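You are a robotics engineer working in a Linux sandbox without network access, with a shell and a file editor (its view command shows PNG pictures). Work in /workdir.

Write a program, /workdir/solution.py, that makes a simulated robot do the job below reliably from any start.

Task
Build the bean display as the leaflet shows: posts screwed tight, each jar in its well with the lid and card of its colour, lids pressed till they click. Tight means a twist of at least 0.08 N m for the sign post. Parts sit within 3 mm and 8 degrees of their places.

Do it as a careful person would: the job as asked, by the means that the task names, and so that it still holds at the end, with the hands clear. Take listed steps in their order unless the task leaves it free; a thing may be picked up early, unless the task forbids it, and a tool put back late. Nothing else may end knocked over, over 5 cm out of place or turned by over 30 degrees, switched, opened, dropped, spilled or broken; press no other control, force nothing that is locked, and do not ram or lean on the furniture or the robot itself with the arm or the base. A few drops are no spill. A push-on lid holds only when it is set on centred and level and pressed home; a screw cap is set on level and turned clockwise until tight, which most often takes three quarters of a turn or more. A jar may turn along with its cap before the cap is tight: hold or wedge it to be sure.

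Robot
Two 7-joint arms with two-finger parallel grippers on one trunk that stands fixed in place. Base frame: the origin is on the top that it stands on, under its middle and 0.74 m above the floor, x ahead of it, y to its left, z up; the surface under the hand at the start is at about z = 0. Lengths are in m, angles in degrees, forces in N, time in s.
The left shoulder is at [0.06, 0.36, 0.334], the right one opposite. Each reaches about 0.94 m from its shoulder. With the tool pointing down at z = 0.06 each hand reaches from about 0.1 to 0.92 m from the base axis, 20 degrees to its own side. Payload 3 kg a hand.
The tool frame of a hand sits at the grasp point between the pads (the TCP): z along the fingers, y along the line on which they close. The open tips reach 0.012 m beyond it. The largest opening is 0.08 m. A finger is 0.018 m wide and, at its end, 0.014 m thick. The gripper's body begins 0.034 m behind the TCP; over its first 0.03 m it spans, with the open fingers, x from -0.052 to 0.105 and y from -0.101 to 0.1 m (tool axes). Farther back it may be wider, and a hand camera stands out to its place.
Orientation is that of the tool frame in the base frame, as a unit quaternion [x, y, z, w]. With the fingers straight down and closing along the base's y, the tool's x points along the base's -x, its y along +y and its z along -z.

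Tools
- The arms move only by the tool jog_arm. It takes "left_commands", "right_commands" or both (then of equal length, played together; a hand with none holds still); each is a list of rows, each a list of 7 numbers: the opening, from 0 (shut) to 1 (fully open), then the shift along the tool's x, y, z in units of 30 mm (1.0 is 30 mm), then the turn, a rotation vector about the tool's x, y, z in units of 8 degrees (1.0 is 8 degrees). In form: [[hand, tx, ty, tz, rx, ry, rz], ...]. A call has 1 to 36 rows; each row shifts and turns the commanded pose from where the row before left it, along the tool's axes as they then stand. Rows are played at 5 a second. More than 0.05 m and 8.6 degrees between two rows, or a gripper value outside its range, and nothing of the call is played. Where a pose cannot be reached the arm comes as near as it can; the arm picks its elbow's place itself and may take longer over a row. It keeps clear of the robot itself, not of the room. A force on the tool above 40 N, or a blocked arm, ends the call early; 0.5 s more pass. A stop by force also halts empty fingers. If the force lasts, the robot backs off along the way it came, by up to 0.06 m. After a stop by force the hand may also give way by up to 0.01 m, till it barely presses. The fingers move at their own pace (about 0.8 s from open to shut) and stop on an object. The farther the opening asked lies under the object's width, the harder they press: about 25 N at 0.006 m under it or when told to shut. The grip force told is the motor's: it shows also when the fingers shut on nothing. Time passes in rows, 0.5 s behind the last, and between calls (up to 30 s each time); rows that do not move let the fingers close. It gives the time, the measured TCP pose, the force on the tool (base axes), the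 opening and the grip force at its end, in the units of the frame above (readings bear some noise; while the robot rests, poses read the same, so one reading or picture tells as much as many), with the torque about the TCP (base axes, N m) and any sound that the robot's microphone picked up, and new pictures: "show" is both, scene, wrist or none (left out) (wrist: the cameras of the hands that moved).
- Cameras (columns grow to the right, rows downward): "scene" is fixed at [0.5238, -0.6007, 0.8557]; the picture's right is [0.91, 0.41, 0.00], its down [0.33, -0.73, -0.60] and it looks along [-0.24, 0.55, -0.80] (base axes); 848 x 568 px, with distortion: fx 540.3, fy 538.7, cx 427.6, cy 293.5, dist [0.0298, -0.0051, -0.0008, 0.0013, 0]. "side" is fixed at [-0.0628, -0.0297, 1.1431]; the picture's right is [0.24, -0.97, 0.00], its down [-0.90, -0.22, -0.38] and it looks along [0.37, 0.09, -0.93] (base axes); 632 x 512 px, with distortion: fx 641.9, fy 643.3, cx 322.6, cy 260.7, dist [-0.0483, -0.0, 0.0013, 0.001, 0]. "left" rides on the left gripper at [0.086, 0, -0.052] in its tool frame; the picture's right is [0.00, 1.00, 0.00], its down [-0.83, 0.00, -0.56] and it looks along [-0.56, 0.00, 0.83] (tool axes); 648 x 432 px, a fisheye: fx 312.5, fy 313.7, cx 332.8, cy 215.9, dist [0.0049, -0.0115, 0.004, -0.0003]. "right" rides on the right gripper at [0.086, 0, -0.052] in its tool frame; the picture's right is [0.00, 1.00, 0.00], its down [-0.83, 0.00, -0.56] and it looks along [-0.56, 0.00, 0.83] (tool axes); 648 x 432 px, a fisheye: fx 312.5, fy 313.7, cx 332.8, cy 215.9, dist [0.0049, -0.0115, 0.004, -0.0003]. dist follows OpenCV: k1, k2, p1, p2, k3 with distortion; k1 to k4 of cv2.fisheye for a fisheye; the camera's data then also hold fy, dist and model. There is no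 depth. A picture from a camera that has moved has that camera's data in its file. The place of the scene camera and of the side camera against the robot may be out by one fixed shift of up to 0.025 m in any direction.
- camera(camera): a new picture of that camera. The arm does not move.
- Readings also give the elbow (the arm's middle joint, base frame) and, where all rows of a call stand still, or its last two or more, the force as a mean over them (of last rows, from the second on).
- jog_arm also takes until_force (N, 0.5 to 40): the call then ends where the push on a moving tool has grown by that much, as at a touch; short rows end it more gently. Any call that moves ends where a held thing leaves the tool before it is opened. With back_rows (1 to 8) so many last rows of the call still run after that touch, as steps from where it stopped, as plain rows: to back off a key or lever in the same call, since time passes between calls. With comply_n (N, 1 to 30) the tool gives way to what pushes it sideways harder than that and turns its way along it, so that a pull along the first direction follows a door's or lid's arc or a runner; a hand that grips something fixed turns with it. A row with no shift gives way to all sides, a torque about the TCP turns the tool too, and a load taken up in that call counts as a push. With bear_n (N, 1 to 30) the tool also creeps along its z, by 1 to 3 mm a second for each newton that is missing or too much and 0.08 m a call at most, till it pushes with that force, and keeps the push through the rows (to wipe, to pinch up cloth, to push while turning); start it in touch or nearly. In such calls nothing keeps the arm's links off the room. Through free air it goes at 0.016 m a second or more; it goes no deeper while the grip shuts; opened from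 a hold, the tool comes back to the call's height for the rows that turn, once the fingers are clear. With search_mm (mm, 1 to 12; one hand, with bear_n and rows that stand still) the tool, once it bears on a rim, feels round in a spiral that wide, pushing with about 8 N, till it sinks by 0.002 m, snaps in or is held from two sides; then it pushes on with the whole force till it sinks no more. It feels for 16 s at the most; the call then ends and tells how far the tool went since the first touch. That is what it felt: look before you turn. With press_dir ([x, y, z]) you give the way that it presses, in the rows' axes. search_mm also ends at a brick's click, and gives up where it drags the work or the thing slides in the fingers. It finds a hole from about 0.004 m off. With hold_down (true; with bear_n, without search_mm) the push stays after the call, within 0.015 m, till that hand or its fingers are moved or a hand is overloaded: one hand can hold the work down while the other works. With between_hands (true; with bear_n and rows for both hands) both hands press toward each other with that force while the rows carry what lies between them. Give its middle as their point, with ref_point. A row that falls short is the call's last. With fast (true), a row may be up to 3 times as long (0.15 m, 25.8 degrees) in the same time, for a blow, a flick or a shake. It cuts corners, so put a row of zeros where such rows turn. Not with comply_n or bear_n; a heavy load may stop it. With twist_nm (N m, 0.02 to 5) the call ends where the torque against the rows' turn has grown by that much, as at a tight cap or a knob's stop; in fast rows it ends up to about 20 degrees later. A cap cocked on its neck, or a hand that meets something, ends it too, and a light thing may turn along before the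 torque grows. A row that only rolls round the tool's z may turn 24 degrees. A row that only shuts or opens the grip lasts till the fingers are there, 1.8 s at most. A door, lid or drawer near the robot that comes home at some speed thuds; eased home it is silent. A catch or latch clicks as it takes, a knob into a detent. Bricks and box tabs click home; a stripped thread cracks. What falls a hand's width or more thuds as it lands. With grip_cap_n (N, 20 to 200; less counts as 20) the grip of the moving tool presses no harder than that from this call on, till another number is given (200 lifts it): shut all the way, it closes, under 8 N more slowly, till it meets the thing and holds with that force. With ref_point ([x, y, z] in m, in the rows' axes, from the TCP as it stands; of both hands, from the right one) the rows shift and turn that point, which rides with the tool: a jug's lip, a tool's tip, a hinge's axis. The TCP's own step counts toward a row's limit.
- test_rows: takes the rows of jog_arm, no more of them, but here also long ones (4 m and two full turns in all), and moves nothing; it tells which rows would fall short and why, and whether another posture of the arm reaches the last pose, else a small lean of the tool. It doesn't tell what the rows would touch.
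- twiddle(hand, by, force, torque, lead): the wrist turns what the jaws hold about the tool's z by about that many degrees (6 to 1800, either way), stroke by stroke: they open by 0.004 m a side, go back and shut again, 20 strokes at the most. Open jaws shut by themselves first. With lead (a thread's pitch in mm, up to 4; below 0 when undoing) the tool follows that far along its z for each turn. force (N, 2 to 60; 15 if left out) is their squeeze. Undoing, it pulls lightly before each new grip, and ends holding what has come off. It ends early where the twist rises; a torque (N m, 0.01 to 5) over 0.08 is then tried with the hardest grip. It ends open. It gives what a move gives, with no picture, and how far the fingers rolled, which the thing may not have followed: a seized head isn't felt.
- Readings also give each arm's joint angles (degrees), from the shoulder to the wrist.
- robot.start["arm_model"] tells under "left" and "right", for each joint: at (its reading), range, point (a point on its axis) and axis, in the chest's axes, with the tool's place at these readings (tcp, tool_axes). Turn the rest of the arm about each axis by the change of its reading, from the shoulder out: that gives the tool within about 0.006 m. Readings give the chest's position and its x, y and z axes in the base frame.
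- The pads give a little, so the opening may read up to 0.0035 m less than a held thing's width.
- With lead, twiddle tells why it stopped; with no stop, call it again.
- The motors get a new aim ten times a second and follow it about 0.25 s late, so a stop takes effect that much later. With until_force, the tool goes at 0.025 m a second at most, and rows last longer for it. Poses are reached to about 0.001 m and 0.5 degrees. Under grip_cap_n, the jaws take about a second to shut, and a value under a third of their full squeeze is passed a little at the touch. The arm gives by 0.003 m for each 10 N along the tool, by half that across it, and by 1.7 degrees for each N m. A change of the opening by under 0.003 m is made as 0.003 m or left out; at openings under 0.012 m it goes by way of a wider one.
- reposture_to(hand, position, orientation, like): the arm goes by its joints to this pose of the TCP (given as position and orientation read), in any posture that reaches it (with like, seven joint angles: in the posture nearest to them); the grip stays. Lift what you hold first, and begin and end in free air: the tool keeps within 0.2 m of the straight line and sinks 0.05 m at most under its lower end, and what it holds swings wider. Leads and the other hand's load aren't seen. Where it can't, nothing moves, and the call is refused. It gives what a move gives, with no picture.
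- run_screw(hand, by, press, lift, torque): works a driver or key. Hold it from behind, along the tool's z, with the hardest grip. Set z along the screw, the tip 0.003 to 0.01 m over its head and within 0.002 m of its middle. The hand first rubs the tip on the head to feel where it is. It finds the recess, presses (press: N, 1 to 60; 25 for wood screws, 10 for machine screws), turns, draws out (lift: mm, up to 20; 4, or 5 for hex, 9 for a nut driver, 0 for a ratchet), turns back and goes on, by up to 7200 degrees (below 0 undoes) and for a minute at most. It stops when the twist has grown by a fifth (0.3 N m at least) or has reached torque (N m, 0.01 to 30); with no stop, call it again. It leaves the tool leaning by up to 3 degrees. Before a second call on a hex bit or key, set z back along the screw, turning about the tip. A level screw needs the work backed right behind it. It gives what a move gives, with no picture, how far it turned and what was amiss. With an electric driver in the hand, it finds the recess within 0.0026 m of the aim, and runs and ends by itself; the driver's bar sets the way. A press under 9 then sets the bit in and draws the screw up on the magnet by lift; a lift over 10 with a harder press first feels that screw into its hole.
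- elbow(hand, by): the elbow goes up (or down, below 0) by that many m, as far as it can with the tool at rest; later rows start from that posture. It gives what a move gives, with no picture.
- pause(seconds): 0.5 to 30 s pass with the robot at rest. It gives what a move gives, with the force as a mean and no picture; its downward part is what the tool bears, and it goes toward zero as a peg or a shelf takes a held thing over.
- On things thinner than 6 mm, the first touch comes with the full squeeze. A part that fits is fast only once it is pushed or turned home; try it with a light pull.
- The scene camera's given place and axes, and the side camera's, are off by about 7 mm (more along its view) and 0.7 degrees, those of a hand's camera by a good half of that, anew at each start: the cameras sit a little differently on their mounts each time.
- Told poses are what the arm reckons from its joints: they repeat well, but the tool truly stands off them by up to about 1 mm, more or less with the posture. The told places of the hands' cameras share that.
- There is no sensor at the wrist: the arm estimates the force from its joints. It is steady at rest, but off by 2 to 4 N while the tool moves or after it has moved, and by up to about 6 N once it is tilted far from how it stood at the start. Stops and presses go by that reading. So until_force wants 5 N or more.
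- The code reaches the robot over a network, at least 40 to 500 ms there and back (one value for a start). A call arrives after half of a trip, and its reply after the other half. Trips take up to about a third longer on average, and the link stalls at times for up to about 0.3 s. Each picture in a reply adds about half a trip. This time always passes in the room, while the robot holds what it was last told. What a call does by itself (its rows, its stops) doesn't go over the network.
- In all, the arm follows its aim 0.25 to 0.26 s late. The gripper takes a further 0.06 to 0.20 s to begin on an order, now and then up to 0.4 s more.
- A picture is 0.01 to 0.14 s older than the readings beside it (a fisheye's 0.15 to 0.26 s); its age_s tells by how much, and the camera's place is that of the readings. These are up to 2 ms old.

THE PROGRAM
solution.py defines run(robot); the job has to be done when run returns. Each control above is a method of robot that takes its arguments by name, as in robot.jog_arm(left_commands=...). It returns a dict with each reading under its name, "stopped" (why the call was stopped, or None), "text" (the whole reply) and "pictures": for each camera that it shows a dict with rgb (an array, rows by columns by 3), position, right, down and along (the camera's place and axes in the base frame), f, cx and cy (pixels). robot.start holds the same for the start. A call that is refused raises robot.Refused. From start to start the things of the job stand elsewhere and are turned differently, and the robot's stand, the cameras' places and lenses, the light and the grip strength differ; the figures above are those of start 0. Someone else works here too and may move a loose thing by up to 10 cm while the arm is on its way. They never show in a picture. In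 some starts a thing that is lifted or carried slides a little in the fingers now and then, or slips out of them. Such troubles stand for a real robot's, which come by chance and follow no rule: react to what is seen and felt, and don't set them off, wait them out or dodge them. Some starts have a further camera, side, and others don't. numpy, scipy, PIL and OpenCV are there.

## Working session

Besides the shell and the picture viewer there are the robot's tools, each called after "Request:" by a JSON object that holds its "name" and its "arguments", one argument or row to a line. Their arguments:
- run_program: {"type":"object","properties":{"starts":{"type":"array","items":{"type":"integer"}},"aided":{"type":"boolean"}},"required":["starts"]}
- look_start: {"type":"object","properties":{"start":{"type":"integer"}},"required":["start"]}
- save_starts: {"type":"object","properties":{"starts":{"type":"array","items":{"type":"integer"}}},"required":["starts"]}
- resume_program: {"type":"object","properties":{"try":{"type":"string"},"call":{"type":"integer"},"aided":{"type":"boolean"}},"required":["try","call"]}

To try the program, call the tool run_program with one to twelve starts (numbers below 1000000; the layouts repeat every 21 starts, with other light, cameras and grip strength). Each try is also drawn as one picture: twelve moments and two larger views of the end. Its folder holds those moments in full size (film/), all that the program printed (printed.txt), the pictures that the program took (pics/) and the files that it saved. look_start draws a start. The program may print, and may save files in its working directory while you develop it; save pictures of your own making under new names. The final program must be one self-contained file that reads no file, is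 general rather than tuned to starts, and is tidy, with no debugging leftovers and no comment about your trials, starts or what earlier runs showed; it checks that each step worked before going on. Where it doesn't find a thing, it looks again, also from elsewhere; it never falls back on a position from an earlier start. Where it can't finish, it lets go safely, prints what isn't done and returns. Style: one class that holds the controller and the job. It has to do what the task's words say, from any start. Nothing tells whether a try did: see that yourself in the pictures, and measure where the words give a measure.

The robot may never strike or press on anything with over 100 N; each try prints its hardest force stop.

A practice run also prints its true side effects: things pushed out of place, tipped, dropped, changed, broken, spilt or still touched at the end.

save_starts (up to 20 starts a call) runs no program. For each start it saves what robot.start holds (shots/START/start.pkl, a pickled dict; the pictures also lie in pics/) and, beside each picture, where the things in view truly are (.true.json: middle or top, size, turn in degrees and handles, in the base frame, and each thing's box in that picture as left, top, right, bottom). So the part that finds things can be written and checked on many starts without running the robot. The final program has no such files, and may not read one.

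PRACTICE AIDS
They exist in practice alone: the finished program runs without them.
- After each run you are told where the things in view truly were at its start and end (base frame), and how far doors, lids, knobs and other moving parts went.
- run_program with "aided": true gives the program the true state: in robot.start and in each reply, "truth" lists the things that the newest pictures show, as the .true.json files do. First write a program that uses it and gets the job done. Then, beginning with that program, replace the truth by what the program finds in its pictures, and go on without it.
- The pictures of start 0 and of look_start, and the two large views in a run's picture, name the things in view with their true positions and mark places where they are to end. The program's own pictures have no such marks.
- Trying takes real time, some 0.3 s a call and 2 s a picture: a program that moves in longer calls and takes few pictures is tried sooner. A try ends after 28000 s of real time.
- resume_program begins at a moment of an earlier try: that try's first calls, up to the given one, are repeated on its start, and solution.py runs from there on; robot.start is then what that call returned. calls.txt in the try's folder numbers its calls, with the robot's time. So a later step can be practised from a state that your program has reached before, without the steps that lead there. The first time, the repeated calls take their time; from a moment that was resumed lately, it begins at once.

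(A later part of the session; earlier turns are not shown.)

```bash
cd /workdir/dev && cat p3_motion.py p4_look.py
```

```text
class BeanDisplay:
    """The controller and the job."""

    def __init__(self, robot):
        self.robot = robot
        self.readings = dict(robot.start)
        self.arms = {hand: arm_from(robot.start, hand) for hand in HANDS}
        self.opening = {hand: FULL_OPENING for hand in HANDS}
        self.aim = {hand: self.pose(hand) for hand in HANDS}
        self.mount = {hand: np.zeros(6) for hand in HANDS}
        self.held = {hand: None for hand in HANDS}
        self.things = []
        self.sites = []
        self.balked = {hand: [] for hand in HANDS}
        self.base = None
        self.order = []
        self.last_stance = None
        self.grey = {}
        self.heard = ""
        self.surveyed = False
        self.random = np.random.default_rng(0)

    # ------------------------------------------------------------------------------------ readings

    def call(self, control, **arguments):
        reply = getattr(self.robot, control)(**arguments)
        self.readings.update(reply)
        self.heard += str(reply.get("heard", ""))
        return reply

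    def pose(self, hand):
        return (np.array(self.readings[hand + "_position"]),
                Rotation.from_quat(self.readings[hand + "_orientation"]).as_matrix())

    def joints(self, hand):
        return np.array(self.readings[hand + "_joint angles"])

    def width(self, hand):
        return self.readings[hand + "_width"]

    def push(self, hand):
        return np.array(self.readings[hand + "_contact_force"])

    # --------------------------------------------------------------------------------- short moves

    def jog(self, hand, rows, **options):
        """Plays rows of (shift in m, turn in degrees) and keeps track of the commanded pose."""
        p, R = self.aim[hand]
        commands = []
        for shift, turn in rows:
            commands.append([float(v) for v in (self.opening[hand] / FULL_OPENING,
                                                *np.divide(shift, 0.03), *np.divide(turn, 8))])
            p, R = p + R @ shift, R @ turn_matrix(turn)
        reply = self.call("jog_arm", **{hand + "_commands": commands}, **options)
        real_p, real_R = self.pose(hand)
        astray = np.linalg.norm(real_p - p) > 0.004 or np.linalg.norm(turn_vector(real_R @ R.T)) > 2
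        self.aim[hand] = (real_p, real_R) if reply["stopped"] or astray or "bear_n" in options else (p, R)
        return reply

    def stand(self, hand, rows=1, **options):
        return self.jog(hand, [(np.zeros(3), np.zeros(3))] * rows, **options)

    def move(self, hand, p, R=None, step=0.02, **options):
        """Moves the tool in a straight line, by at most step a row."""
        p0, R0 = self.aim[hand]
        turn = np.zeros(3) if R is None else turn_vector(R0.T @ R)
        count = int(np.clip(np.ceil(max(np.linalg.norm(p - p0) / step, np.linalg.norm(turn) / 6)), 1, 34))
        rows = [((R0 @ turn_matrix(turn * i / count)).T @ (p - p0) / count, turn / count) for i in range(count)]
        return self.jog(hand, rows, **options)

    def set_opening(self, hand, opening, **options):
        self.opening[hand] = float(np.clip(opening, 0, FULL_OPENING))
        return self.stand(hand, **options)

    # ---------------------------------------------------------------------------------- clearances

    def in_hands(self):
        """The things that the hands hold, brought up to where they now are."""
        for hand, thing in self.held.items():
            if thing is not None:
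                p, R = self.pose(hand)
                thing.p, thing.R = p + R @ thing.grip.p, R @ thing.grip.R
        return [thing for thing in self.held.values() if thing is not None]

    def bulks(self, without=(), within=None):
        """The solids of all that stands about, less the given things and those right at a point."""
        gone = [*without, *self.held.values()]
        return [piece for thing in self.things if not any(thing is other for other in gone)
                for piece in bulk_of(thing) if within is None or distance_to(piece, within) > 0.01]

    def solids(self, without=()):
        """All that an arm must keep off; the wall on the right and the next bench lie by the base."""
        middle = self.base.p[1] if self.base else 0.08
        sides = [solid([0.3, min(middle - 0.72, -0.62) - 0.5, 0.5], [1.5, 0.5, 1]),
                 solid([0.3, middle + 0.74 + 0.5, 0], [1.5, 0.5, 0.35])]
        return ROOM + MAST + sides + self.bulks(without) + ([] if self.surveyed else UNSEEN)

    def load_balls(self, hand, opening=None):
        """The hand and what it holds, in the tool frame."""
        thing = self.held[hand]
        if thing is None:
            return hand_balls(hand, self.opening[hand] if opening is None else opening)
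        balls = balls_of(thing.kind)
        balls[:, :3] = balls[:, :3] @ thing.grip.R.T + thing.grip.p
        return np.vstack([hand_balls(hand, self.width(hand)), balls])

    def hand_gap(self, balls, p, R, solids):
        return gap_to(solids + FEET, balls[:, :3] @ np.swapaxes(R, 1, 2) + p[:, None], balls[:, 3])

    def arm_gap(self, hand, q, solids, other=True):
        """How clear the links are of the room, and they and the hand of the robot, less a margin."""
        arm = self.arms[hand]
        p, R = tool_pose(arm, q)
        coarse = hand_balls(hand, FULL_OPENING)
        coarse = np.vstack([coarse[coarse[:, 3] > 0.012], [[0, y, -0.005, 0.02] for y in (-0.045, 0, 0.045)]])
        centres = np.concatenate([link_balls(arm, q), coarse[:, :3] @ np.swapaxes(R, 1, 2) + p[:, None]], 1)
        radii = np.r_[arm.balls[:, 3], coarse[:, 3]]
        link = np.r_[arm.link, np.full(len(coarse), 6)]
        upper, lower, stout = link <= 1, link >= 5, (link >= 4) & (radii > 0.04)
        gaps = [gap_to(solids, centres[:, link < 6], radii[link < 6]),
                gap_to(FEET, centres[:, stout], radii[stout]),
                gap_between(centres[:, lower], radii[lower], centres[:, upper], radii[upper])]
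        if other is not False:
            mate = self.mate(hand)
            posture = (self.joints(mate) if other is True else other)[None]
            mate_p, mate_R = tool_pose(self.arms[mate], posture)
            load = self.load_balls(mate)
            load = load[(load[:, 3] > 0.0085) | (np.arange(len(load)) % 12 == 0)]
            others = np.vstack([link_balls(self.arms[mate], posture)[0], load[:, :3] @ mate_R[0].T + mate_p])
            gaps.append(gap_between(centres, radii, others, np.r_[self.arms[mate].balls[:, 3], load[:, 3]]) - 0.01)
        return np.min(gaps, 0) - 0.008

    def posture_gap(self, hand, q, other=True):
        solids = self.solids()
        return np.minimum(self.arm_gap(hand, q, solids, other),
                          self.hand_gap(self.load_balls(hand), *tool_pose(self.arms[hand], q), solids))

    @staticmethod
    def mate(hand):
        return HANDS[1 - HANDS.index(hand)]

    def postures_for(self, hand, p, R, solids, other=False):
        """For each pose the easiest clear posture, and its cost, which is infinite if there is none."""
        arm = self.arms[hand]
        seeds = seed_postures(arm, hand, p, R)
        count = seeds.shape[1]
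        q, reached = solve_arm(arm, seeds.reshape(-1, 7), np.repeat(p, count, 0), np.repeat(R, count, 0))
        reached &= np.abs(q[:, 4]) < WRIST_ROLL
        cost = np.full(len(q), np.inf)
        if reached.any():
            gap = self.arm_gap(hand, q[reached], solids, other)
            cost[reached] = np.where(gap > 0, strain(arm, q[reached]) + 2 * np.clip(1 - gap / 0.03, 0, 1), np.inf)
        best = cost.reshape(-1, count).argmin(1) + count * np.arange(len(p))
        return q[best], cost[best]

    # ----------------------------------------------------------------------------------- long ways

    def leg(self, hand, a, b):
        """Postures from a to b, close enough to check; what is carried stays upright."""
        arm, thing = self.arms[hand], self.held[hand]
        hops = int(np.ceil(max(1, np.max(np.abs(b - a) / [40, 40, 50, 40, 60, 50, 110]))))
        stops = np.linspace(a, b, hops + 1)
        while True:
            dense = np.concatenate([np.linspace(u, v, 10, endpoint=False) for u, v in zip(stops, stops[1:])])
            if thing is None or lean(tool_pose(arm, dense)[1] @ thing.grip.R).max() < 10 + lean(
                    tool_pose(arm, stops[[0, -1]])[1] @ thing.grip.R).max():
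                return stops[1:], dense
            if len(stops) > 9:
                return None
            stops = np.linspace(a, b, 2 * len(stops) - 1)
            p, R = tool_pose(arm, stops[1:-1])
            stops[1:-1] = solve_arm(arm, stops[1:-1], p, levelled(R, thing.grip.R[:, 2]), 12)[0]

    def way_points(self, hand, start, goal, spread):
        """Postures through which a way may lead: over both ends, between them and at random."""
        arm, thing = self.arms[hand], self.held[hand]
        share = np.r_[0, 0, 0, 1, 1, 1, 0.5, 0.5, 0.5, self.random.random(spread)]
        q = start + share[:, None] * (goal - start)
        p, R = tool_pose(arm, q)
        p[:, 2] += np.r_[[0.06, 0.12, 0.2] * 3, self.random.uniform(0.05, 0.3, spread)]
        p[9:, :2] += self.random.normal([0.05, 0], 0.1, (spread, 2))
        q[9:] += self.random.random((spread, 1)) ** 2 * (FOLDED - q[9:]) * [0.5, 1, 1, 1, 1, 1, 0]
        if thing is not None:
            R = levelled(R, thing.grip.R[:, 2])
        q = solve_arm(arm, q, p, R, 15)[0]
        if thing is not None:
            q = q[lean(tool_pose(arm, q)[1] @ thing.grip.R) < 5]
        return q[self.posture_gap(hand, q) > 0.015] if len(q) else q

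    def find_way(self, hand, goal):
        """The stops of a short clear way to a posture, or None."""
        start = self.joints(hand)
        ends = self.posture_gap(hand, np.array([start, goal]))
        for spread, margin in ((0, 0.02), (25, 0.02), (50, 0.012), (80, 0.006)) if ends[1] > 0 else ():
            nodes = np.vstack([start, goal, self.way_points(hand, start, goal, spread)])
            gaps = self.posture_gap(hand, nodes)
            queue, done = [(0.0, 0.0, 0, 0, [])], set()
            while queue:
                _, length, node, before, stops = heapq.heappop(queue)
                if node in done:
                    continue
                if node != before:
                    leg = self.leg(hand, nodes[before], nodes[node])
                    if leg is None:
                        continue
                    along = np.linspace(0, 1, len(leg[1]), endpoint=False)
                    needed = np.minimum(margin, np.minimum(gaps[before] - 0.003 + 2 * margin * along,
                                                           gaps[node] - 0.003 + 2 * margin * (1 - along)))
                    if (self.posture_gap(hand, leg[1]) < needed).any():
                        continue
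                    stops = stops + list(leg[0])
                if node == 1:
                    return stops
                done.add(node)
                for onward in set(range(len(nodes))) - done:
                    so_far = length + np.linalg.norm(nodes[onward] - nodes[node]) + 15
                    heapq.heappush(queue, (so_far + np.linalg.norm(nodes[onward] - goal), so_far, onward, node, stops))
        return None

    def give_way(self, hand, posture):
        """Folds an arm up where it is far from the other, as that stands and on its way to a posture."""
        arm, mate = self.arms[hand], self.mate(hand)
        choices = np.array([[turn, lift, 0, elbow, 0, 85, 0] for turn in range(-60, 61, 20)
                            for lift, elbow in ((-40, 135), (-35, 95), (-20, 70))], float)
        way = np.linspace(self.joints(mate), posture, 4)
        others = np.vstack([*link_balls(self.arms[mate], way), tool_pose(self.arms[mate], way)[0]])
        own = np.concatenate([link_balls(arm, choices)[:, arm.link >= 3], tool_pose(arm, choices)[0][:, None]], 1)
        apart = gap_between(own, np.zeros(own.shape[1]), others, 0.0)
        room = [self.arm_gap(mate, posture[None], [], choice)[0] for choice in choices]
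        cost = (np.linalg.norm(choices - self.joints(hand), axis=1) / 2000 - np.minimum(apart, 0.45)
                - 20 * np.minimum(room, 0.025))
        clear = self.posture_gap(hand, choices) > 0.03
        for goal in choices[clear][np.argsort(cost[clear])]:
            if np.abs(goal - self.joints(hand)).max() < 10 or self.follow(hand, self.find_way(hand, goal)):
                return

    def travel(self, hand, goal):
        """Takes the arm to a posture, with the other arm out of the way; False if it didn't get there."""
        mate, load = self.mate(hand), self.held[hand]
        crowded = self.posture_gap(hand, goal[None])[0] < self.posture_gap(hand, goal[None], False)[0] - 0.01
        for attempt in range(3):
            if (crowded or attempt) and self.held[mate] is None:
                self.give_way(mate, goal)
            if self.follow(hand, self.find_way(hand, goal)):
                return True
            if load is not None and not self.holds(hand, load.kind):
                break
        return False

    def follow(self, hand, stops):
        return stops is not None and all(self.hop(hand, q) for q in stops)

    def hop(self, hand, q, halvings=2):
        """Goes by the joints to a near posture; in shorter hops if the robot refuses."""
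        p, R = tool_pose(self.arms[hand], q[None])
        try:
            reply = self.call("reposture_to", hand=hand, position=p[0].tolist(), like=q.tolist(),
                              orientation=Rotation.from_matrix(R[0]).as_quat().tolist())
        except self.robot.Refused:
            return halvings > 0 and all(self.hop(hand, stop, halvings - 1) for stop in ((self.joints(hand) + q) / 2, q))
        self.aim[hand] = self.pose(hand) if reply["stopped"] else (p[0], R[0])
        return not reply["stopped"]

    # ------------------------------------------------------------------------------------- looking

    def look(self, hand):
        """A new picture from a hand's camera, taken once the arm has settled."""
        picture = self.stand(hand, 2, show="wrist")["pictures"][hand]
        rgb = picture["rgb"].astype(np.float32)
        if hand not in self.grey:
            tints = rgb[20:280:4, 80:-80:4].reshape(-1, 3) + 1
            self.grey[hand] = np.median(tints / tints[:, 1:2], 0)
        axes = np.array([picture["right"], picture["down"], picture["along"]]).T
        view = Record(hand=hand, rgb=rgb / self.grey[hand], maps={}, told_p=np.array(picture["position"]),
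                      told_R=Rotation.from_matrix(axes).as_matrix(), lens=np.r_[picture["dist"][::-1], 1],
                      focal=np.array([picture["f"], picture["fy"]]), centre=np.array([picture["cx"], picture["cy"]]),
                      solids=placed(hand_solids(self.width(hand)), *self.pose(hand))
                      + self.robot_solids(hand, self.joints(hand)))
        return mounted(view, self.mount[hand])

    def robot_solids(self, hand, q):
        """The parts of the robot that may stand in the way of a hand's camera."""
        mate = self.mate(hand)
        solids = FEET + MAST + placed(hand_solids(self.width(mate)), *self.pose(mate))
        for arm, posture, last in ((self.arms[hand], q, 3), (self.arms[mate], self.joints(mate), 6)):
            solids += [solid(centre, [0.85 * radius] * 3, 0.85 * radius) for centre, radius, link
                       in zip(link_balls(arm, posture[None])[0], arm.balls[:, 3], arm.link) if link <= last]
        return solids

    def look_from(self, hand, eyes, R, target=None, penalty=0.0):
        """The view from the easiest of some camera places that has the target in sight, or None."""
        busy = self.held[self.mate(hand)] is not None
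        q, cost = self.postures_for(hand, eyes - R @ CAMERA_AT, R, self.solids(), busy)
        usable = np.flatnonzero(cost < 1.6)
        cost = cost + penalty + np.linalg.norm(q - self.joints(hand), axis=1) / 250
        for i in sorted(usable, key=lambda i: cost[i]):
            if self.posture_gap(hand, q[i:i + 1], busy)[0] < 0.015:
                continue
            if target is not None and hidden(eyes[i], target[None], FEET + MAST + self.bulks(within=target))[0]:
                continue
            if self.travel(hand, q[i]):
                return self.look(hand)
        return None

    def look_at(self, hand, target, distance, unlike=(), pitches=(0, 17, 34)):
        """A view of a point, with the camera turned otherwise than in the given views; or None."""
        R = np.array([pointing_down(yaw, pitch) for yaw in range(0, 360, 30) for pitch in pitches])
        along = R @ CAMERA_ALONG
        penalty = sum(3 * np.exp(-((along - view.R[:, 2]) ** 2).sum(1) / 0.15
                                 - ((R[:, :, 1] - view.R[:, 0]) ** 2).sum(1) / 1.5) for view in unlike)
        return self.look_from(hand, target - distance * along, R, target, penalty)

    def look_down(self, hand, x, y, z, pitch):
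        return self.look_from(hand, np.array([[x, y, z]]), pointing_down(0, pitch)[None])

    def register(self, view):
        """Shifts a view by what the base shows its place to be off."""
        solids = self.bulks([self.base]) + [piece for thing in self.in_hands() for piece in bulk_of(thing, 0.003)]
        seen = fit([view], self.base, free(0.001, 0.001, 0.0007, 0.15, 0.15, 0.2),
                   reaches(view, self.base.p, 0.003), solids)
        if seen.match > 0.5 and seen.cover > 0.08:
            turn = self.base.R @ seen.R.T
            view.p, view.R = self.base.p + turn @ (view.p - seen.p), turn @ view.R
        return view

    # ----------------------------------------------------------------------------------- the survey

    def sight_base(self, view, base):
        seen = fit([view], base, free(0.02, 0.02, 0.02, 2, 2, 3), (14, 8, 4, 2.5, 2), [])
        return seen if seen.match > 0.7 and seen.cover > 0.55 else None

    def find_base(self):
        for hand, x, y in (("right", 0.26, -0.02), ("left", 0.26, 0.1), ("right", 0.36, -0.2), ("left", 0.38, 0.0)):
            view = self.look_down(hand, x, y, 0.42, 34)
            seen = view and self.sight_base(view, find_bar([view], "base", "wood", BASE_HALF, BASE_TOP))
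            if seen:
                self.base = part("base", seen.p * [1, 1, 0], spin(UP, heading(seen.R)))
                self.things.append(self.base)
                return view
        raise RuntimeError("the base was not found")

    def survey_side(self, hand, views):
        """Adds views of the base from all round and of one side of the table; calibrates the camera on them."""
        side, middle = SIDE[hand], self.base.p[1]
        for _ in range(5):
            view = self.look_at(hand, self.base.p + BASE_TOP * UP, 0.3, [v for v in views if v.hand == hand])
            views += [view] if view else []
        for place in ((0.18, side * 0.14, 0.34, 34), (0.42, middle + side * 0.08, 0.40, 10),
                      (0.44, middle + side * 0.33, 0.38, 25), (0.26, middle + side * 0.48, 0.36, 34)):
            view = self.look_down(hand, *place)
            views += [view] if view else []
        own = [view for view in views if view.hand == hand]
        sightings = [(view, seen) for view in own if (seen := self.sight_base(view, self.base))]
        if len(sightings) < 3:
            raise RuntimeError(f"the {hand} camera could not be calibrated on the base")
        self.mount[hand], p, R = solve_mount(*zip(*sightings))
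        for view in own:
            mounted(view, self.mount[hand])
        return p, R

    def identify(self, views, wanted, found):
        """Adds the wanted parts that the views show to those found, and returns those still wanted."""
        missing = []
        for kind, colour, count in wanted:
            places = [thing for thing in search(views, kind, colour, bulk_of(self.base))
                      if certainty(thing) > (0.7 if kind == "disc" else 0.45)]
            if len(places) < count:
                missing.append((kind, colour, count))
            else:
                found += places[:count]
        return missing

    def sweep(self):
        """Closer views of the table, spot by spot."""
        for x, y in ((0.47, -0.1), (0.1, 0.15), (0.1, -0.15), (0.35, -0.33), (0.35, 0.33), (0.5, 0.25),
                     (0.15, 0.42), (0.15, -0.42), (0.5, -0.4), (0.5, 0.45)):
            target = np.array([x, self.base.p[1] + y, 0.03])
            views = [self.look_at(hand, target, 0.34, pitches=(5, 17)) for hand in HANDS]
            yield [view for view in views if view]

    def survey(self):
        """Finds the base, calibrates both cameras, finds all the parts and reads the leaflet."""
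        for hand in HANDS:
            p = self.aim[hand][0]
            self.move(hand, np.array([min(p[0], 0.5), p[1], max(p[2], 0.33)]), step=0.04)
        views = [self.find_base()]
        poses = [self.survey_side(hand, views) for hand in reversed(HANDS)]
        self.base.p = np.mean([p for p, _ in poses], 0)
        self.base.R = spin(UP, np.mean([heading(R) for _, R in poses]))
        found, further = [], self.sweep()
        missing = self.identify(views, WANTED, found)
        while missing and (more := next(further, None)) is not None:
            views += more
            missing = self.identify(views, missing, found)
        if missing:
            raise RuntimeError("not found: " + ", ".join(f"{colour or 'a'} {kind}" for kind, colour, _ in missing))
        self.things += [thing for thing in found if thing.kind != "disc"]
        self.read_leaflet([thing for thing in found if thing.kind == "disc"])
        posts, cards = self.all_of("post"), self.all_of("card")
        for kind, contents, lengthwise in (("holder", posts, posts[0].p - posts[1].p),
                                           ("rack", cards, sum(card.R[:, 1] for card in cards))):
            self.things.append(part(kind, *midway(contents, lengthwise)))
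            for thing in contents:
                thing.host = self.things[-1]
        self.surveyed = True

    def read_leaflet(self, discs):
        """Takes the colours' order, from left to right, and the leaflet's own place from its view from above."""
        discs = sorted(discs, key=lambda disc: -disc.p[1])
        if any(abs(np.linalg.norm(a.p - b.p) - DISC_PITCH) > 0.005 for a, b in zip(discs, discs[1:])):
            raise RuntimeError("the leaflet could not be read")
        self.order = [disc.colour for disc in discs]
        p, R = midway(discs, discs[0].p - discs[-1].p)
        self.things.append(part("leaflet", p - R @ DISCS_AT, R))

    def all_of(self, kind):
        return [thing for thing in self.things if thing.kind == kind]
```

```bash
cd /workdir/dev && cat p5_plan.py p6_handle.py
```

```text
    # ------------------------------------------------------------------------------------ planning

    def stances(self, hand, thing, grips, play, solids):
        """For those grips that have one, the easiest way for a hand to come straight down to a thing."""
        how, arm = HANDLING[thing.kind], self.arms[hand]
        p, R = (np.concatenate(column) for column in zip(*(tool_at(thing, grip, how.turns) for grip in grips)))
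        rise = (how.depth + RISE) * UP
        balls = hand_balls(hand, max(how.width + play, NARROWEST))
        centres = balls[:, :3] @ np.swapaxes(R, 1, 2) + p[:, None]
        near = [body for body in solids + FEET if distance_to(body, p[0]) < 0.25]
        clear, cost = np.arange(len(p)), np.zeros(len(p))
        for body in sorted(near, key=lambda body: distance_to(body, p[0])):
            gap = np.min([gap_to([body], centres[clear] + share * rise, balls[:, 3], 0.02)
                          for share in (0, 0.15, 0.4, 0.7, 1)], 0)
            cost[clear] += 3 * (1 - gap / 0.02) ** 4
            clear = clear[gap > 0.001]
            if not len(clear):
                return []
        p, R = p[clear], R[clear]
        above, effort = self.postures_for(hand, p + rise, R, solids)
        below, reached = solve_arm(arm, above, p, R, 12, ease=False)
        reached &= self.arm_gap(hand, below, solids, False) > 0
        middle = thing.p + thing.R @ BULK[thing.kind][-1].centre
        unseen = hidden(middle, p + rise + R @ CAMERA_AT, [body for body in near if distance_to(body, middle) > 0.005])
        cost = (cost[clear] + np.where(reached, (effort + strain(arm, below)) / 2, np.inf) + unseen
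                + np.linalg.norm(above - self.joints(hand), axis=1) / 500
                + sum(6 * np.exp(-((above - tried) ** 2).sum(1) / 40 ** 2) for tried in self.balked[hand]))
        best = {clear[i] // len(how.turns): i for i in np.argsort(-cost) if np.isfinite(cost[i])}
        return [Record(hand=hand, grip=grips[number], turn=how.turns[clear[i] % len(how.turns)], above=above[i],
                       play=play, cost=cost[i]) for number, i in best.items()]

    def putting_stances(self, hand, site, grips, solids):
        released = altered(site, p=site.p + CARD_SLIDE * (site.kind == "card") * UP)
        return self.stances(hand, released, grips, RELEASE_PLAY, solids)

    def plan(self, thing, site, solids):
        """The best stance from which to take a thing so that it can also be put on a site, or None."""
        play, plans = APPROACH_PLAY / (1 + (root(thing) is self.base)), []
        for low, high in ((0, 1), (1, 2.5), (2.5, np.inf)):
            grips = [grip for grip in grips_for(thing.kind) if low <= grip.cost < high]
            for hand in HANDS if grips and all(plan.cost > 2 * low + 2 for plan in plans) else ():
                takes = self.stances(hand, thing, grips, play, solids + bulk_of(thing))
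                puts = takes and self.putting_stances(hand, site, [take.grip for take in takes], solids)
                plans += [altered(take, cost=take.grip.cost + take.cost + put.cost, site=site, put=put)
                          for take in takes for put in puts if put.grip is take.grip]
        return min(plans, key=lambda plan: plan.cost, default=None)

    def easiest_stance(self, thing, grips, solids):
        """The best stance of either hand from which to grip a thing where it is, or None."""
        stances = [stance for hand in HANDS
                   for stance in self.stances(hand, thing, grips, APPROACH_PLAY, solids + bulk_of(thing))]
        return min(stances, key=lambda stance: stance.cost + stance.grip.cost, default=None)

    def standing_on(self, site):
        return [thing for thing in self.all_of(site.kind) if np.linalg.norm(thing.p - site.p) < 0.012]

    def spare_sites(self, thing, site, solids):
        """Where a thing can be put down meanwhile: a card in a free slot, others on open table."""
        if thing.kind in ("card", "post"):
            return [altered(other) for other in self.sites
                    if other.kind == thing.kind and other is not site and not self.standing_on(other)]
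        spots = np.mgrid[0.12:0.56:0.02, -0.48:0.49:0.02, :1].reshape(3, -1).T + self.base.p * EY
        balls, R = balls_of(thing.kind), spin(UP, heading(thing.R))
        room = gap_to(solids[1:] + FEET, spots[:, None] + balls[:, :3] @ R.T, balls[:, 3], 0.09)
        chosen = []
        for i in np.argsort(0.1 * np.linalg.norm(spots - [0.38, self.base.p[1], 0], axis=1) - room):
            if room[i] > 0.015 and len(chosen) < 5 and all(np.linalg.norm(spots[i] - p) > 0.1 for p in chosen):
                chosen.append(spots[i])
        return [part(thing.kind, p, R, thing.colour) for p in chosen]

    def relay(self, thing, site, solids, later):
        """A plan that takes a thing to a spare site from which, among the later solids, it can go on."""
        for spare in self.spare_sites(thing, site, solids + later[1:]):
            plan = self.plan(spare, site, later) and self.plan(thing, spare, solids)
            if plan:
                return plan
        return None

    # ------------------------------------------------------------------------------- keeping track

    def sight(self, views, thing, freedom, error, without=()):
        """A copy of a known thing, fitted to views in which it may be off by so much."""
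        solids = self.bulks([thing, *without]) + [piece for other in self.in_hands() if other is not thing
                                                  for piece in bulk_of(other, 0.001)]
        return fit(views, thing, freedom, reaches(views[0], thing.p, error), solids)

    def displace(self, thing, p, R):
        """Puts a thing at a new pose, with what it sits on and all else that sits there or is to."""
        origin, turn, bottom = thing.p, spin(UP, heading(R) - heading(thing.R)), root(thing)
        for other in self.things + self.sites:
            if root(other) is bottom:
                other.p, other.R = p + turn @ (other.p - origin), turn @ other.R

    def track_base(self, view):
        """Follows the base, which is loose; False if the view shows that it is not where it was."""
        seen = self.sight([view], self.base, free(0.0015, 0.0015, 0, 0, 0, 0.4), 0.003)
        if seen.match > 0.5 and seen.cover > 0.06:
            self.displace(self.base, seen.p, seen.R)
        return seen.match > 0.3 or seen.cover < 0.1

    def refind_base(self):
        """Finds the base anew, with all that stands on it, after it was moved."""
        p, R, views = self.base.p, self.base.R, []
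        for hand in 2 * [hand for hand in HANDS if self.held[hand] is None]:
            view = self.look_at(hand, p + BASE_TOP * UP, 0.34, views)
            if view:
                views.append(view)
                rough = find_bar(views, "base", "wood", BASE_HALF, BASE_TOP)
                self.displace(self.base, rough.p, rough.R)
                seen = self.sight(views, self.base, sliding("base", 0.008), 0.014)
                if seen.match > 0.6 and seen.cover > 0.35:
                    return self.displace(self.base, seen.p, seen.R)
                self.displace(self.base, p, R)
        raise RuntimeError("the base was lost")

    def relocate(self, thing):
        """Finds a loose thing anew, first round where it was; False if it is nowhere to be seen."""
        views, middle = [], thing.p * [1, 1, 0] + 0.03 * UP
        hands = sorted(HANDS, key=lambda hand: np.linalg.norm(self.pose(hand)[0] - middle))
        close = ([self.look_at(hand, middle, distance, views)] for hand in hands for distance in (0.26, 0.33, 0.3))
        for more in itertools.chain(close, self.sweep()):
            views += [view for view in more if view]
            if len(views) < 2:
                continue
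            if self.confirms(views, thing):
                return True
            for seen in search(views, thing.kind, thing.colour, self.bulks([thing])):
                if certainty(seen) > 0.5 and seen.cover > 1.1 and all(
                        np.linalg.norm(seen.p - other.p) > 0.015 for other in self.all_of(thing.kind) if other is not thing):
                    if thing.host is not None and root(thing) is not self.base:
                        self.displace(thing, seen.p, seen.R)
                    else:
                        thing.p, thing.R, thing.sunk, thing.host = seen.p, seen.R, seen.sunk, None
                    return True
        return False

    def confirms(self, views, thing):
        """Whether the views show a thing about where it is thought to be; if so, its place is brought up to date."""
        seen = self.sight(views, thing, sliding(thing.kind, 0.003), 0.005)
        if seen.match > 0.45 and seen.cover > 0.15:
            thing.p, thing.R = seen.p, seen.R
        thing.match, thing.cover = seen.match, seen.cover
        return seen.match > 0.45 and seen.cover > 0.15

    def holds(self, hand, kind):
        return abs(self.width(hand) - HANDLING[kind].width + 0.0004) < 0.002

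    def sight_load(self, hand, views):
        """Measures how a held thing sits between the fingers; returns by how much it had slid."""
        thing, (tcp, axes) = self.held[hand], self.pose(hand)
        self.in_hands()
        sightings = []
        for slide in (1, 6):
            turns = axes.T * [[0.2], [slide], [0.2 * (thing.kind in ("card", "sign"))]]
            freedom = np.vstack([np.c_[0.001 * np.vstack([axes.T, slide * UP]), np.zeros((4, 3))],
                                 np.c_[np.radians(np.cross(turns, thing.p - tcp)), turns]])
            sightings.append(self.sight(views, thing, freedom, 0.002 + 0.002 * slide))
        seen = sightings[int(sightings[1].match > sightings[0].match + 0.1)]
        if seen.match < 0.4:
            return 0.0
        thing.grip = Record(p=(seen.p - tcp) @ axes, R=axes.T @ seen.R)
        return np.linalg.norm(seen.p - thing.p) + 0.05 * np.linalg.norm(np.radians(turn_vector(seen.R @ thing.R.T)))

    # ----------------------------------------------------------------------- taking and letting go

    def descend(self, thing, stance):
        """Goes down from above a thing to its grip; back up, and False, if something is in the way."""
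        hand, (p, R) = stance.hand, tool_at(thing, stance.grip, stance.turn)
        if not self.move(hand, p + 0.03 * UP, R, step=0.012, until_force=10)["stopped"]:
            self.move(hand, p, R, step=0.004, until_force=9)
        arrived = np.linalg.norm(self.pose(hand)[0] - p) < 0.003
        if not arrived:
            self.rise(hand, thing.kind)
        return arrived

    def reach(self, thing, stance, trusting):
        """Brings the open fingers round a thing; False if it isn't there or they don't get there."""
        hand = stance.hand
        self.set_opening(hand, max(HANDLING[thing.kind].width + stance.play, NARROWEST))
        if self.travel(hand, stance.above):
            if not self.confirms([self.look(hand)], thing) and (thing.cover > 0.3 or not trusting):
                return False
            if self.descend(thing, stance):
                return True
        self.balked[hand].append(stance.above)
        return False

    def take(self, thing, stance, trusting):
        """Grips a thing and lifts it; False if it was not caught."""
        hand = stance.hand
        if not self.reach(thing, stance, trusting):
            return False
        opening = self.opening[hand]
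        self.set_opening(hand, 0, rows=2)
        if self.holds(hand, thing.kind):
            tcp, axes = self.pose(hand)
            thing.grip = Record(p=(thing.p - tcp) @ axes * [1, 0, 1], R=stance.grip.R)
            thing.origin = altered(thing, origin=None)
            self.held[hand], thing.sunk, thing.host = thing, 0.0, None
        else:
            self.set_opening(hand, opening)
        self.rise(hand, thing.kind)
        return self.held[hand] is not None

    def rise(self, hand, kind):
        steps = [0.004] * 5 + [(HANDLING[kind].depth + RISE - 0.02) / 6] * 6
        self.jog(hand, [(step * UP @ self.aim[hand][1], np.zeros(3)) for step in steps])

    def let_go(self, hand):
        thing = self.held[hand]
        self.in_hands()
        self.held[hand] = None
        self.set_opening(hand, max(HANDLING[thing.kind].width + RELEASE_PLAY, NARROWEST), rows=2)
        self.rise(hand, thing.kind)

    # ------------------------------------------------------------------------------------- seating

    def bear(self, hand, force, **options):
        """Presses straight down and takes the load off again; returns the height that the tool sank to."""
        down = -UP @ self.pose(hand)[1]
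        self.stand(hand, 12, bear_n=force, press_dir=down.tolist(), **options)
        height = self.pose(hand)[0][2]
        for _ in range(2):
            self.jog(hand, [(-down * GIVE * max(self.push(hand)[2], 0), np.zeros(3))])
            self.aim[hand] = self.pose(hand)
        return height

    def watch_sign(self, hand):
        """A view of the sign's end, which only the other hand's camera can have; or None."""
        mate = self.mate(hand)
        end = self.base.p + self.base.R @ [HOLE_X, SIDE[mate] * HOLE_Y, BASE_TOP + WOOD + PIN + HOVER]
        for distance in (0.2, 0.27):
            view = self.look_at(mate, end, distance)
            if view:
                return self.register(view)
        return None

    def take_aim(self, hand, site, planned):
        """Brings the held thing over a site; returns the tool's pose that seats it, or None."""
        thing, how = self.held[hand], HANDLING[site.kind]
        for _ in range(4):
            if not self.holds(hand, thing.kind):
                return None
            stance = self.last_stance = [*self.putting_stances(hand, site, [thing.grip], self.solids()), planned][0]
            if not self.travel(hand, stance.above):
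                self.balked[hand].append(stance.above)
                continue
            p, R = tool_at(site, thing.grip, stance.turn)
            self.move(hand, p + (how.depth + HOVER) * UP, R, step=0.012, until_force=10)
            views = [self.look(hand)]
            if not self.holds(hand, thing.kind):
                return None
            if not self.track_base(views[0]):
                self.rise(hand, thing.kind)
                self.refind_base()
                continue
            if thing.kind == "sign" and root(site) is self.base:
                views += filter(None, [self.watch_sign(hand)])
            if self.sight_load(hand, views) < 0.005:
                return tool_at(self.centred(site, views[0]), thing.grip, stance.turn)
            self.rise(hand, thing.kind)
        return None

    def centred(self, site, view):
        """A site as it lies on its jar or its pin, which have some play."""
        if site.host is None or site.host.kind not in ("jar", "post"):
            return site
        host = site.host.thing
        shown = altered(host, kind="pin") if host.kind == "post" else host
        seen = self.sight([view], shown, sliding(host.kind, 0.001), 0.003, [host])
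        return altered(site, p=np.r_[(seen if seen.match > 0.5 and seen.cover > 0.3 else host).p[:2], site.p[2]])

    def lower(self, hand, site, p, R):
        """Lowers the held thing into its seat, feeling round where it is caught; whether it got in."""
        how = HANDLING[site.kind]
        end = p + CARD_SLIDE * UP if site.kind == "card" else p - 0.002 * UP
        enough = max(end[2], p[2]) + how.short
        for peck in PECKS if site.kind == "post" else PECKS[:1]:
            aside = R @ peck * [1, 1, 0]
            self.move(hand, p + aside + (how.depth + 0.003) * UP, R, step=0.004, until_force=12)
            touched = self.move(hand, end + aside, R, step=0.0015, until_force=7)["stopped"]
            height = self.pose(hand)[0][2]
            if height < enough or not touched or not self.holds(hand, site.kind):
                break
        if height > enough and touched and site.kind != "post" and site.host and self.holds(hand, site.kind):
            height = self.bear(hand, 8, search_mm=3)
            if site.kind == "card" and height < end[2]:
                self.move(hand, np.r_[self.aim[hand][0][:2], end[2]], step=0.003)
        return height < enough and self.holds(hand, site.kind)

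    def screw(self, hand):
        """Turns the post between the fingers until it is tight; whether it is."""
        start, rolled, tight = self.pose(hand)[0], 0.0, False
        for force, torque in ((20, 1.2), (20, 1.2), (60, 1.05), (60, 1.05)):
            reply = self.call("twiddle", hand=hand, by=1.25 * THREAD_TURN - min(rolled, THREAD_TURN), force=force,
                              torque=torque * TIGHT, lead=THREAD_PITCH)
            self.aim[hand], self.opening[hand] = self.pose(hand), self.width(hand)
            rolled += reply.get("fingers rolled", 0)
            tight = "torque asked" in str(reply["stopped"])
            if tight and rolled > 0.9 * THREAD_TURN:
                break
            self.move(hand, np.r_[start[:2], self.aim[hand][0][2]])
        if tight:
            self.call("twiddle", hand=hand, by=40, force=20, torque=1.6 * TIGHT)
            self.aim[hand], self.opening[hand] = self.pose(hand), self.width(hand)
        return tight

    def press_home(self, hand, card):
        """Pushes a card down with the shut fingertips, as near its middle as they can get; whether it is home."""
        self.set_opening(hand, 0)
        R = self.aim[hand][1]
        tip = R @ [-0.009 * np.sign(R[2, 0].round(1)), 0, 0.012]
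        shifts = np.array([0, 1, -1, 2, -2, 3, -3, 4, -4]) * 0.006
        goals = card.p + 2 * CARD_HALF[2] * UP - tip + shifts[:, None] * card.R[:, 1]
        gaps = np.min([self.hand_gap(self.load_balls(hand), goals + rise * UP, np.tile(R, (len(goals), 1, 1)),
                                     self.solids([card])) for rise in (0, 0.015, 0.03, 0.05)], 0)
        goal = goals[np.argmax(np.minimum(gaps, 0.003) - 0.01 * np.abs(shifts))]
        self.move(hand, np.r_[goal[:2], self.aim[hand][0][2]], until_force=10)
        self.move(hand, goal + 0.018 * UP, step=0.012, until_force=10)
        touched = self.move(hand, goal - 0.004 * UP, step=0.002, until_force=6)["stopped"]
        height = self.pose(hand)[0][2]
        if touched and height > goal[2] + 0.002:
            height = self.bear(hand, 14)
        self.rise(hand, "card")
        return bool(touched) and height < goal[2] + 0.0025

    def put(self, hand, site, planned):
        """Seats the held thing on a site, makes it fast where that is its place, and lets go."""
        thing, self.heard = self.held[hand], ""
        final = any(site is other for other in self.sites)
        for _ in range(4):
            aim = self.take_aim(hand, site, planned)
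            if aim is None:
                return False
            seated = self.lower(hand, site, *aim)
            if seated and final and site.kind == "lid":
                self.bear(hand, CLICK_FORCE)
                seated = "snap" in self.heard or "click" in self.heard
            if seated:
                if final and site.kind == "post" and lean(self.pose(hand)[1] * [1, -1, -1]) < 2:
                    site.tight = self.screw(hand)
                self.let_go(hand)
                thing.p, thing.R, thing.sunk, thing.host = site.p, site.R, site.sunk, site.host
                thing.parked = not final
                return True
            self.balked[hand].append(self.last_stance.above)
            self.rise(hand, site.kind)
        return False

    def sits(self, thing, view):
        """Whether a view shows a thing upright in its place."""
        yaw = 1.5 * (thing.kind in ("card", "sign"))
        seen = self.sight([view], thing, free(0.002, 0.002, 0.002, 1.5, 1.5, yaw), 0.005)
        middle = BULK[thing.kind][-1].centre
        off = seen.p + seen.R @ middle - thing.p - thing.R @ middle
        return seen.match > 0.4 and seen.cover > 0.15 and np.linalg.norm(off) < 0.004 and lean(seen.R) < 5
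```

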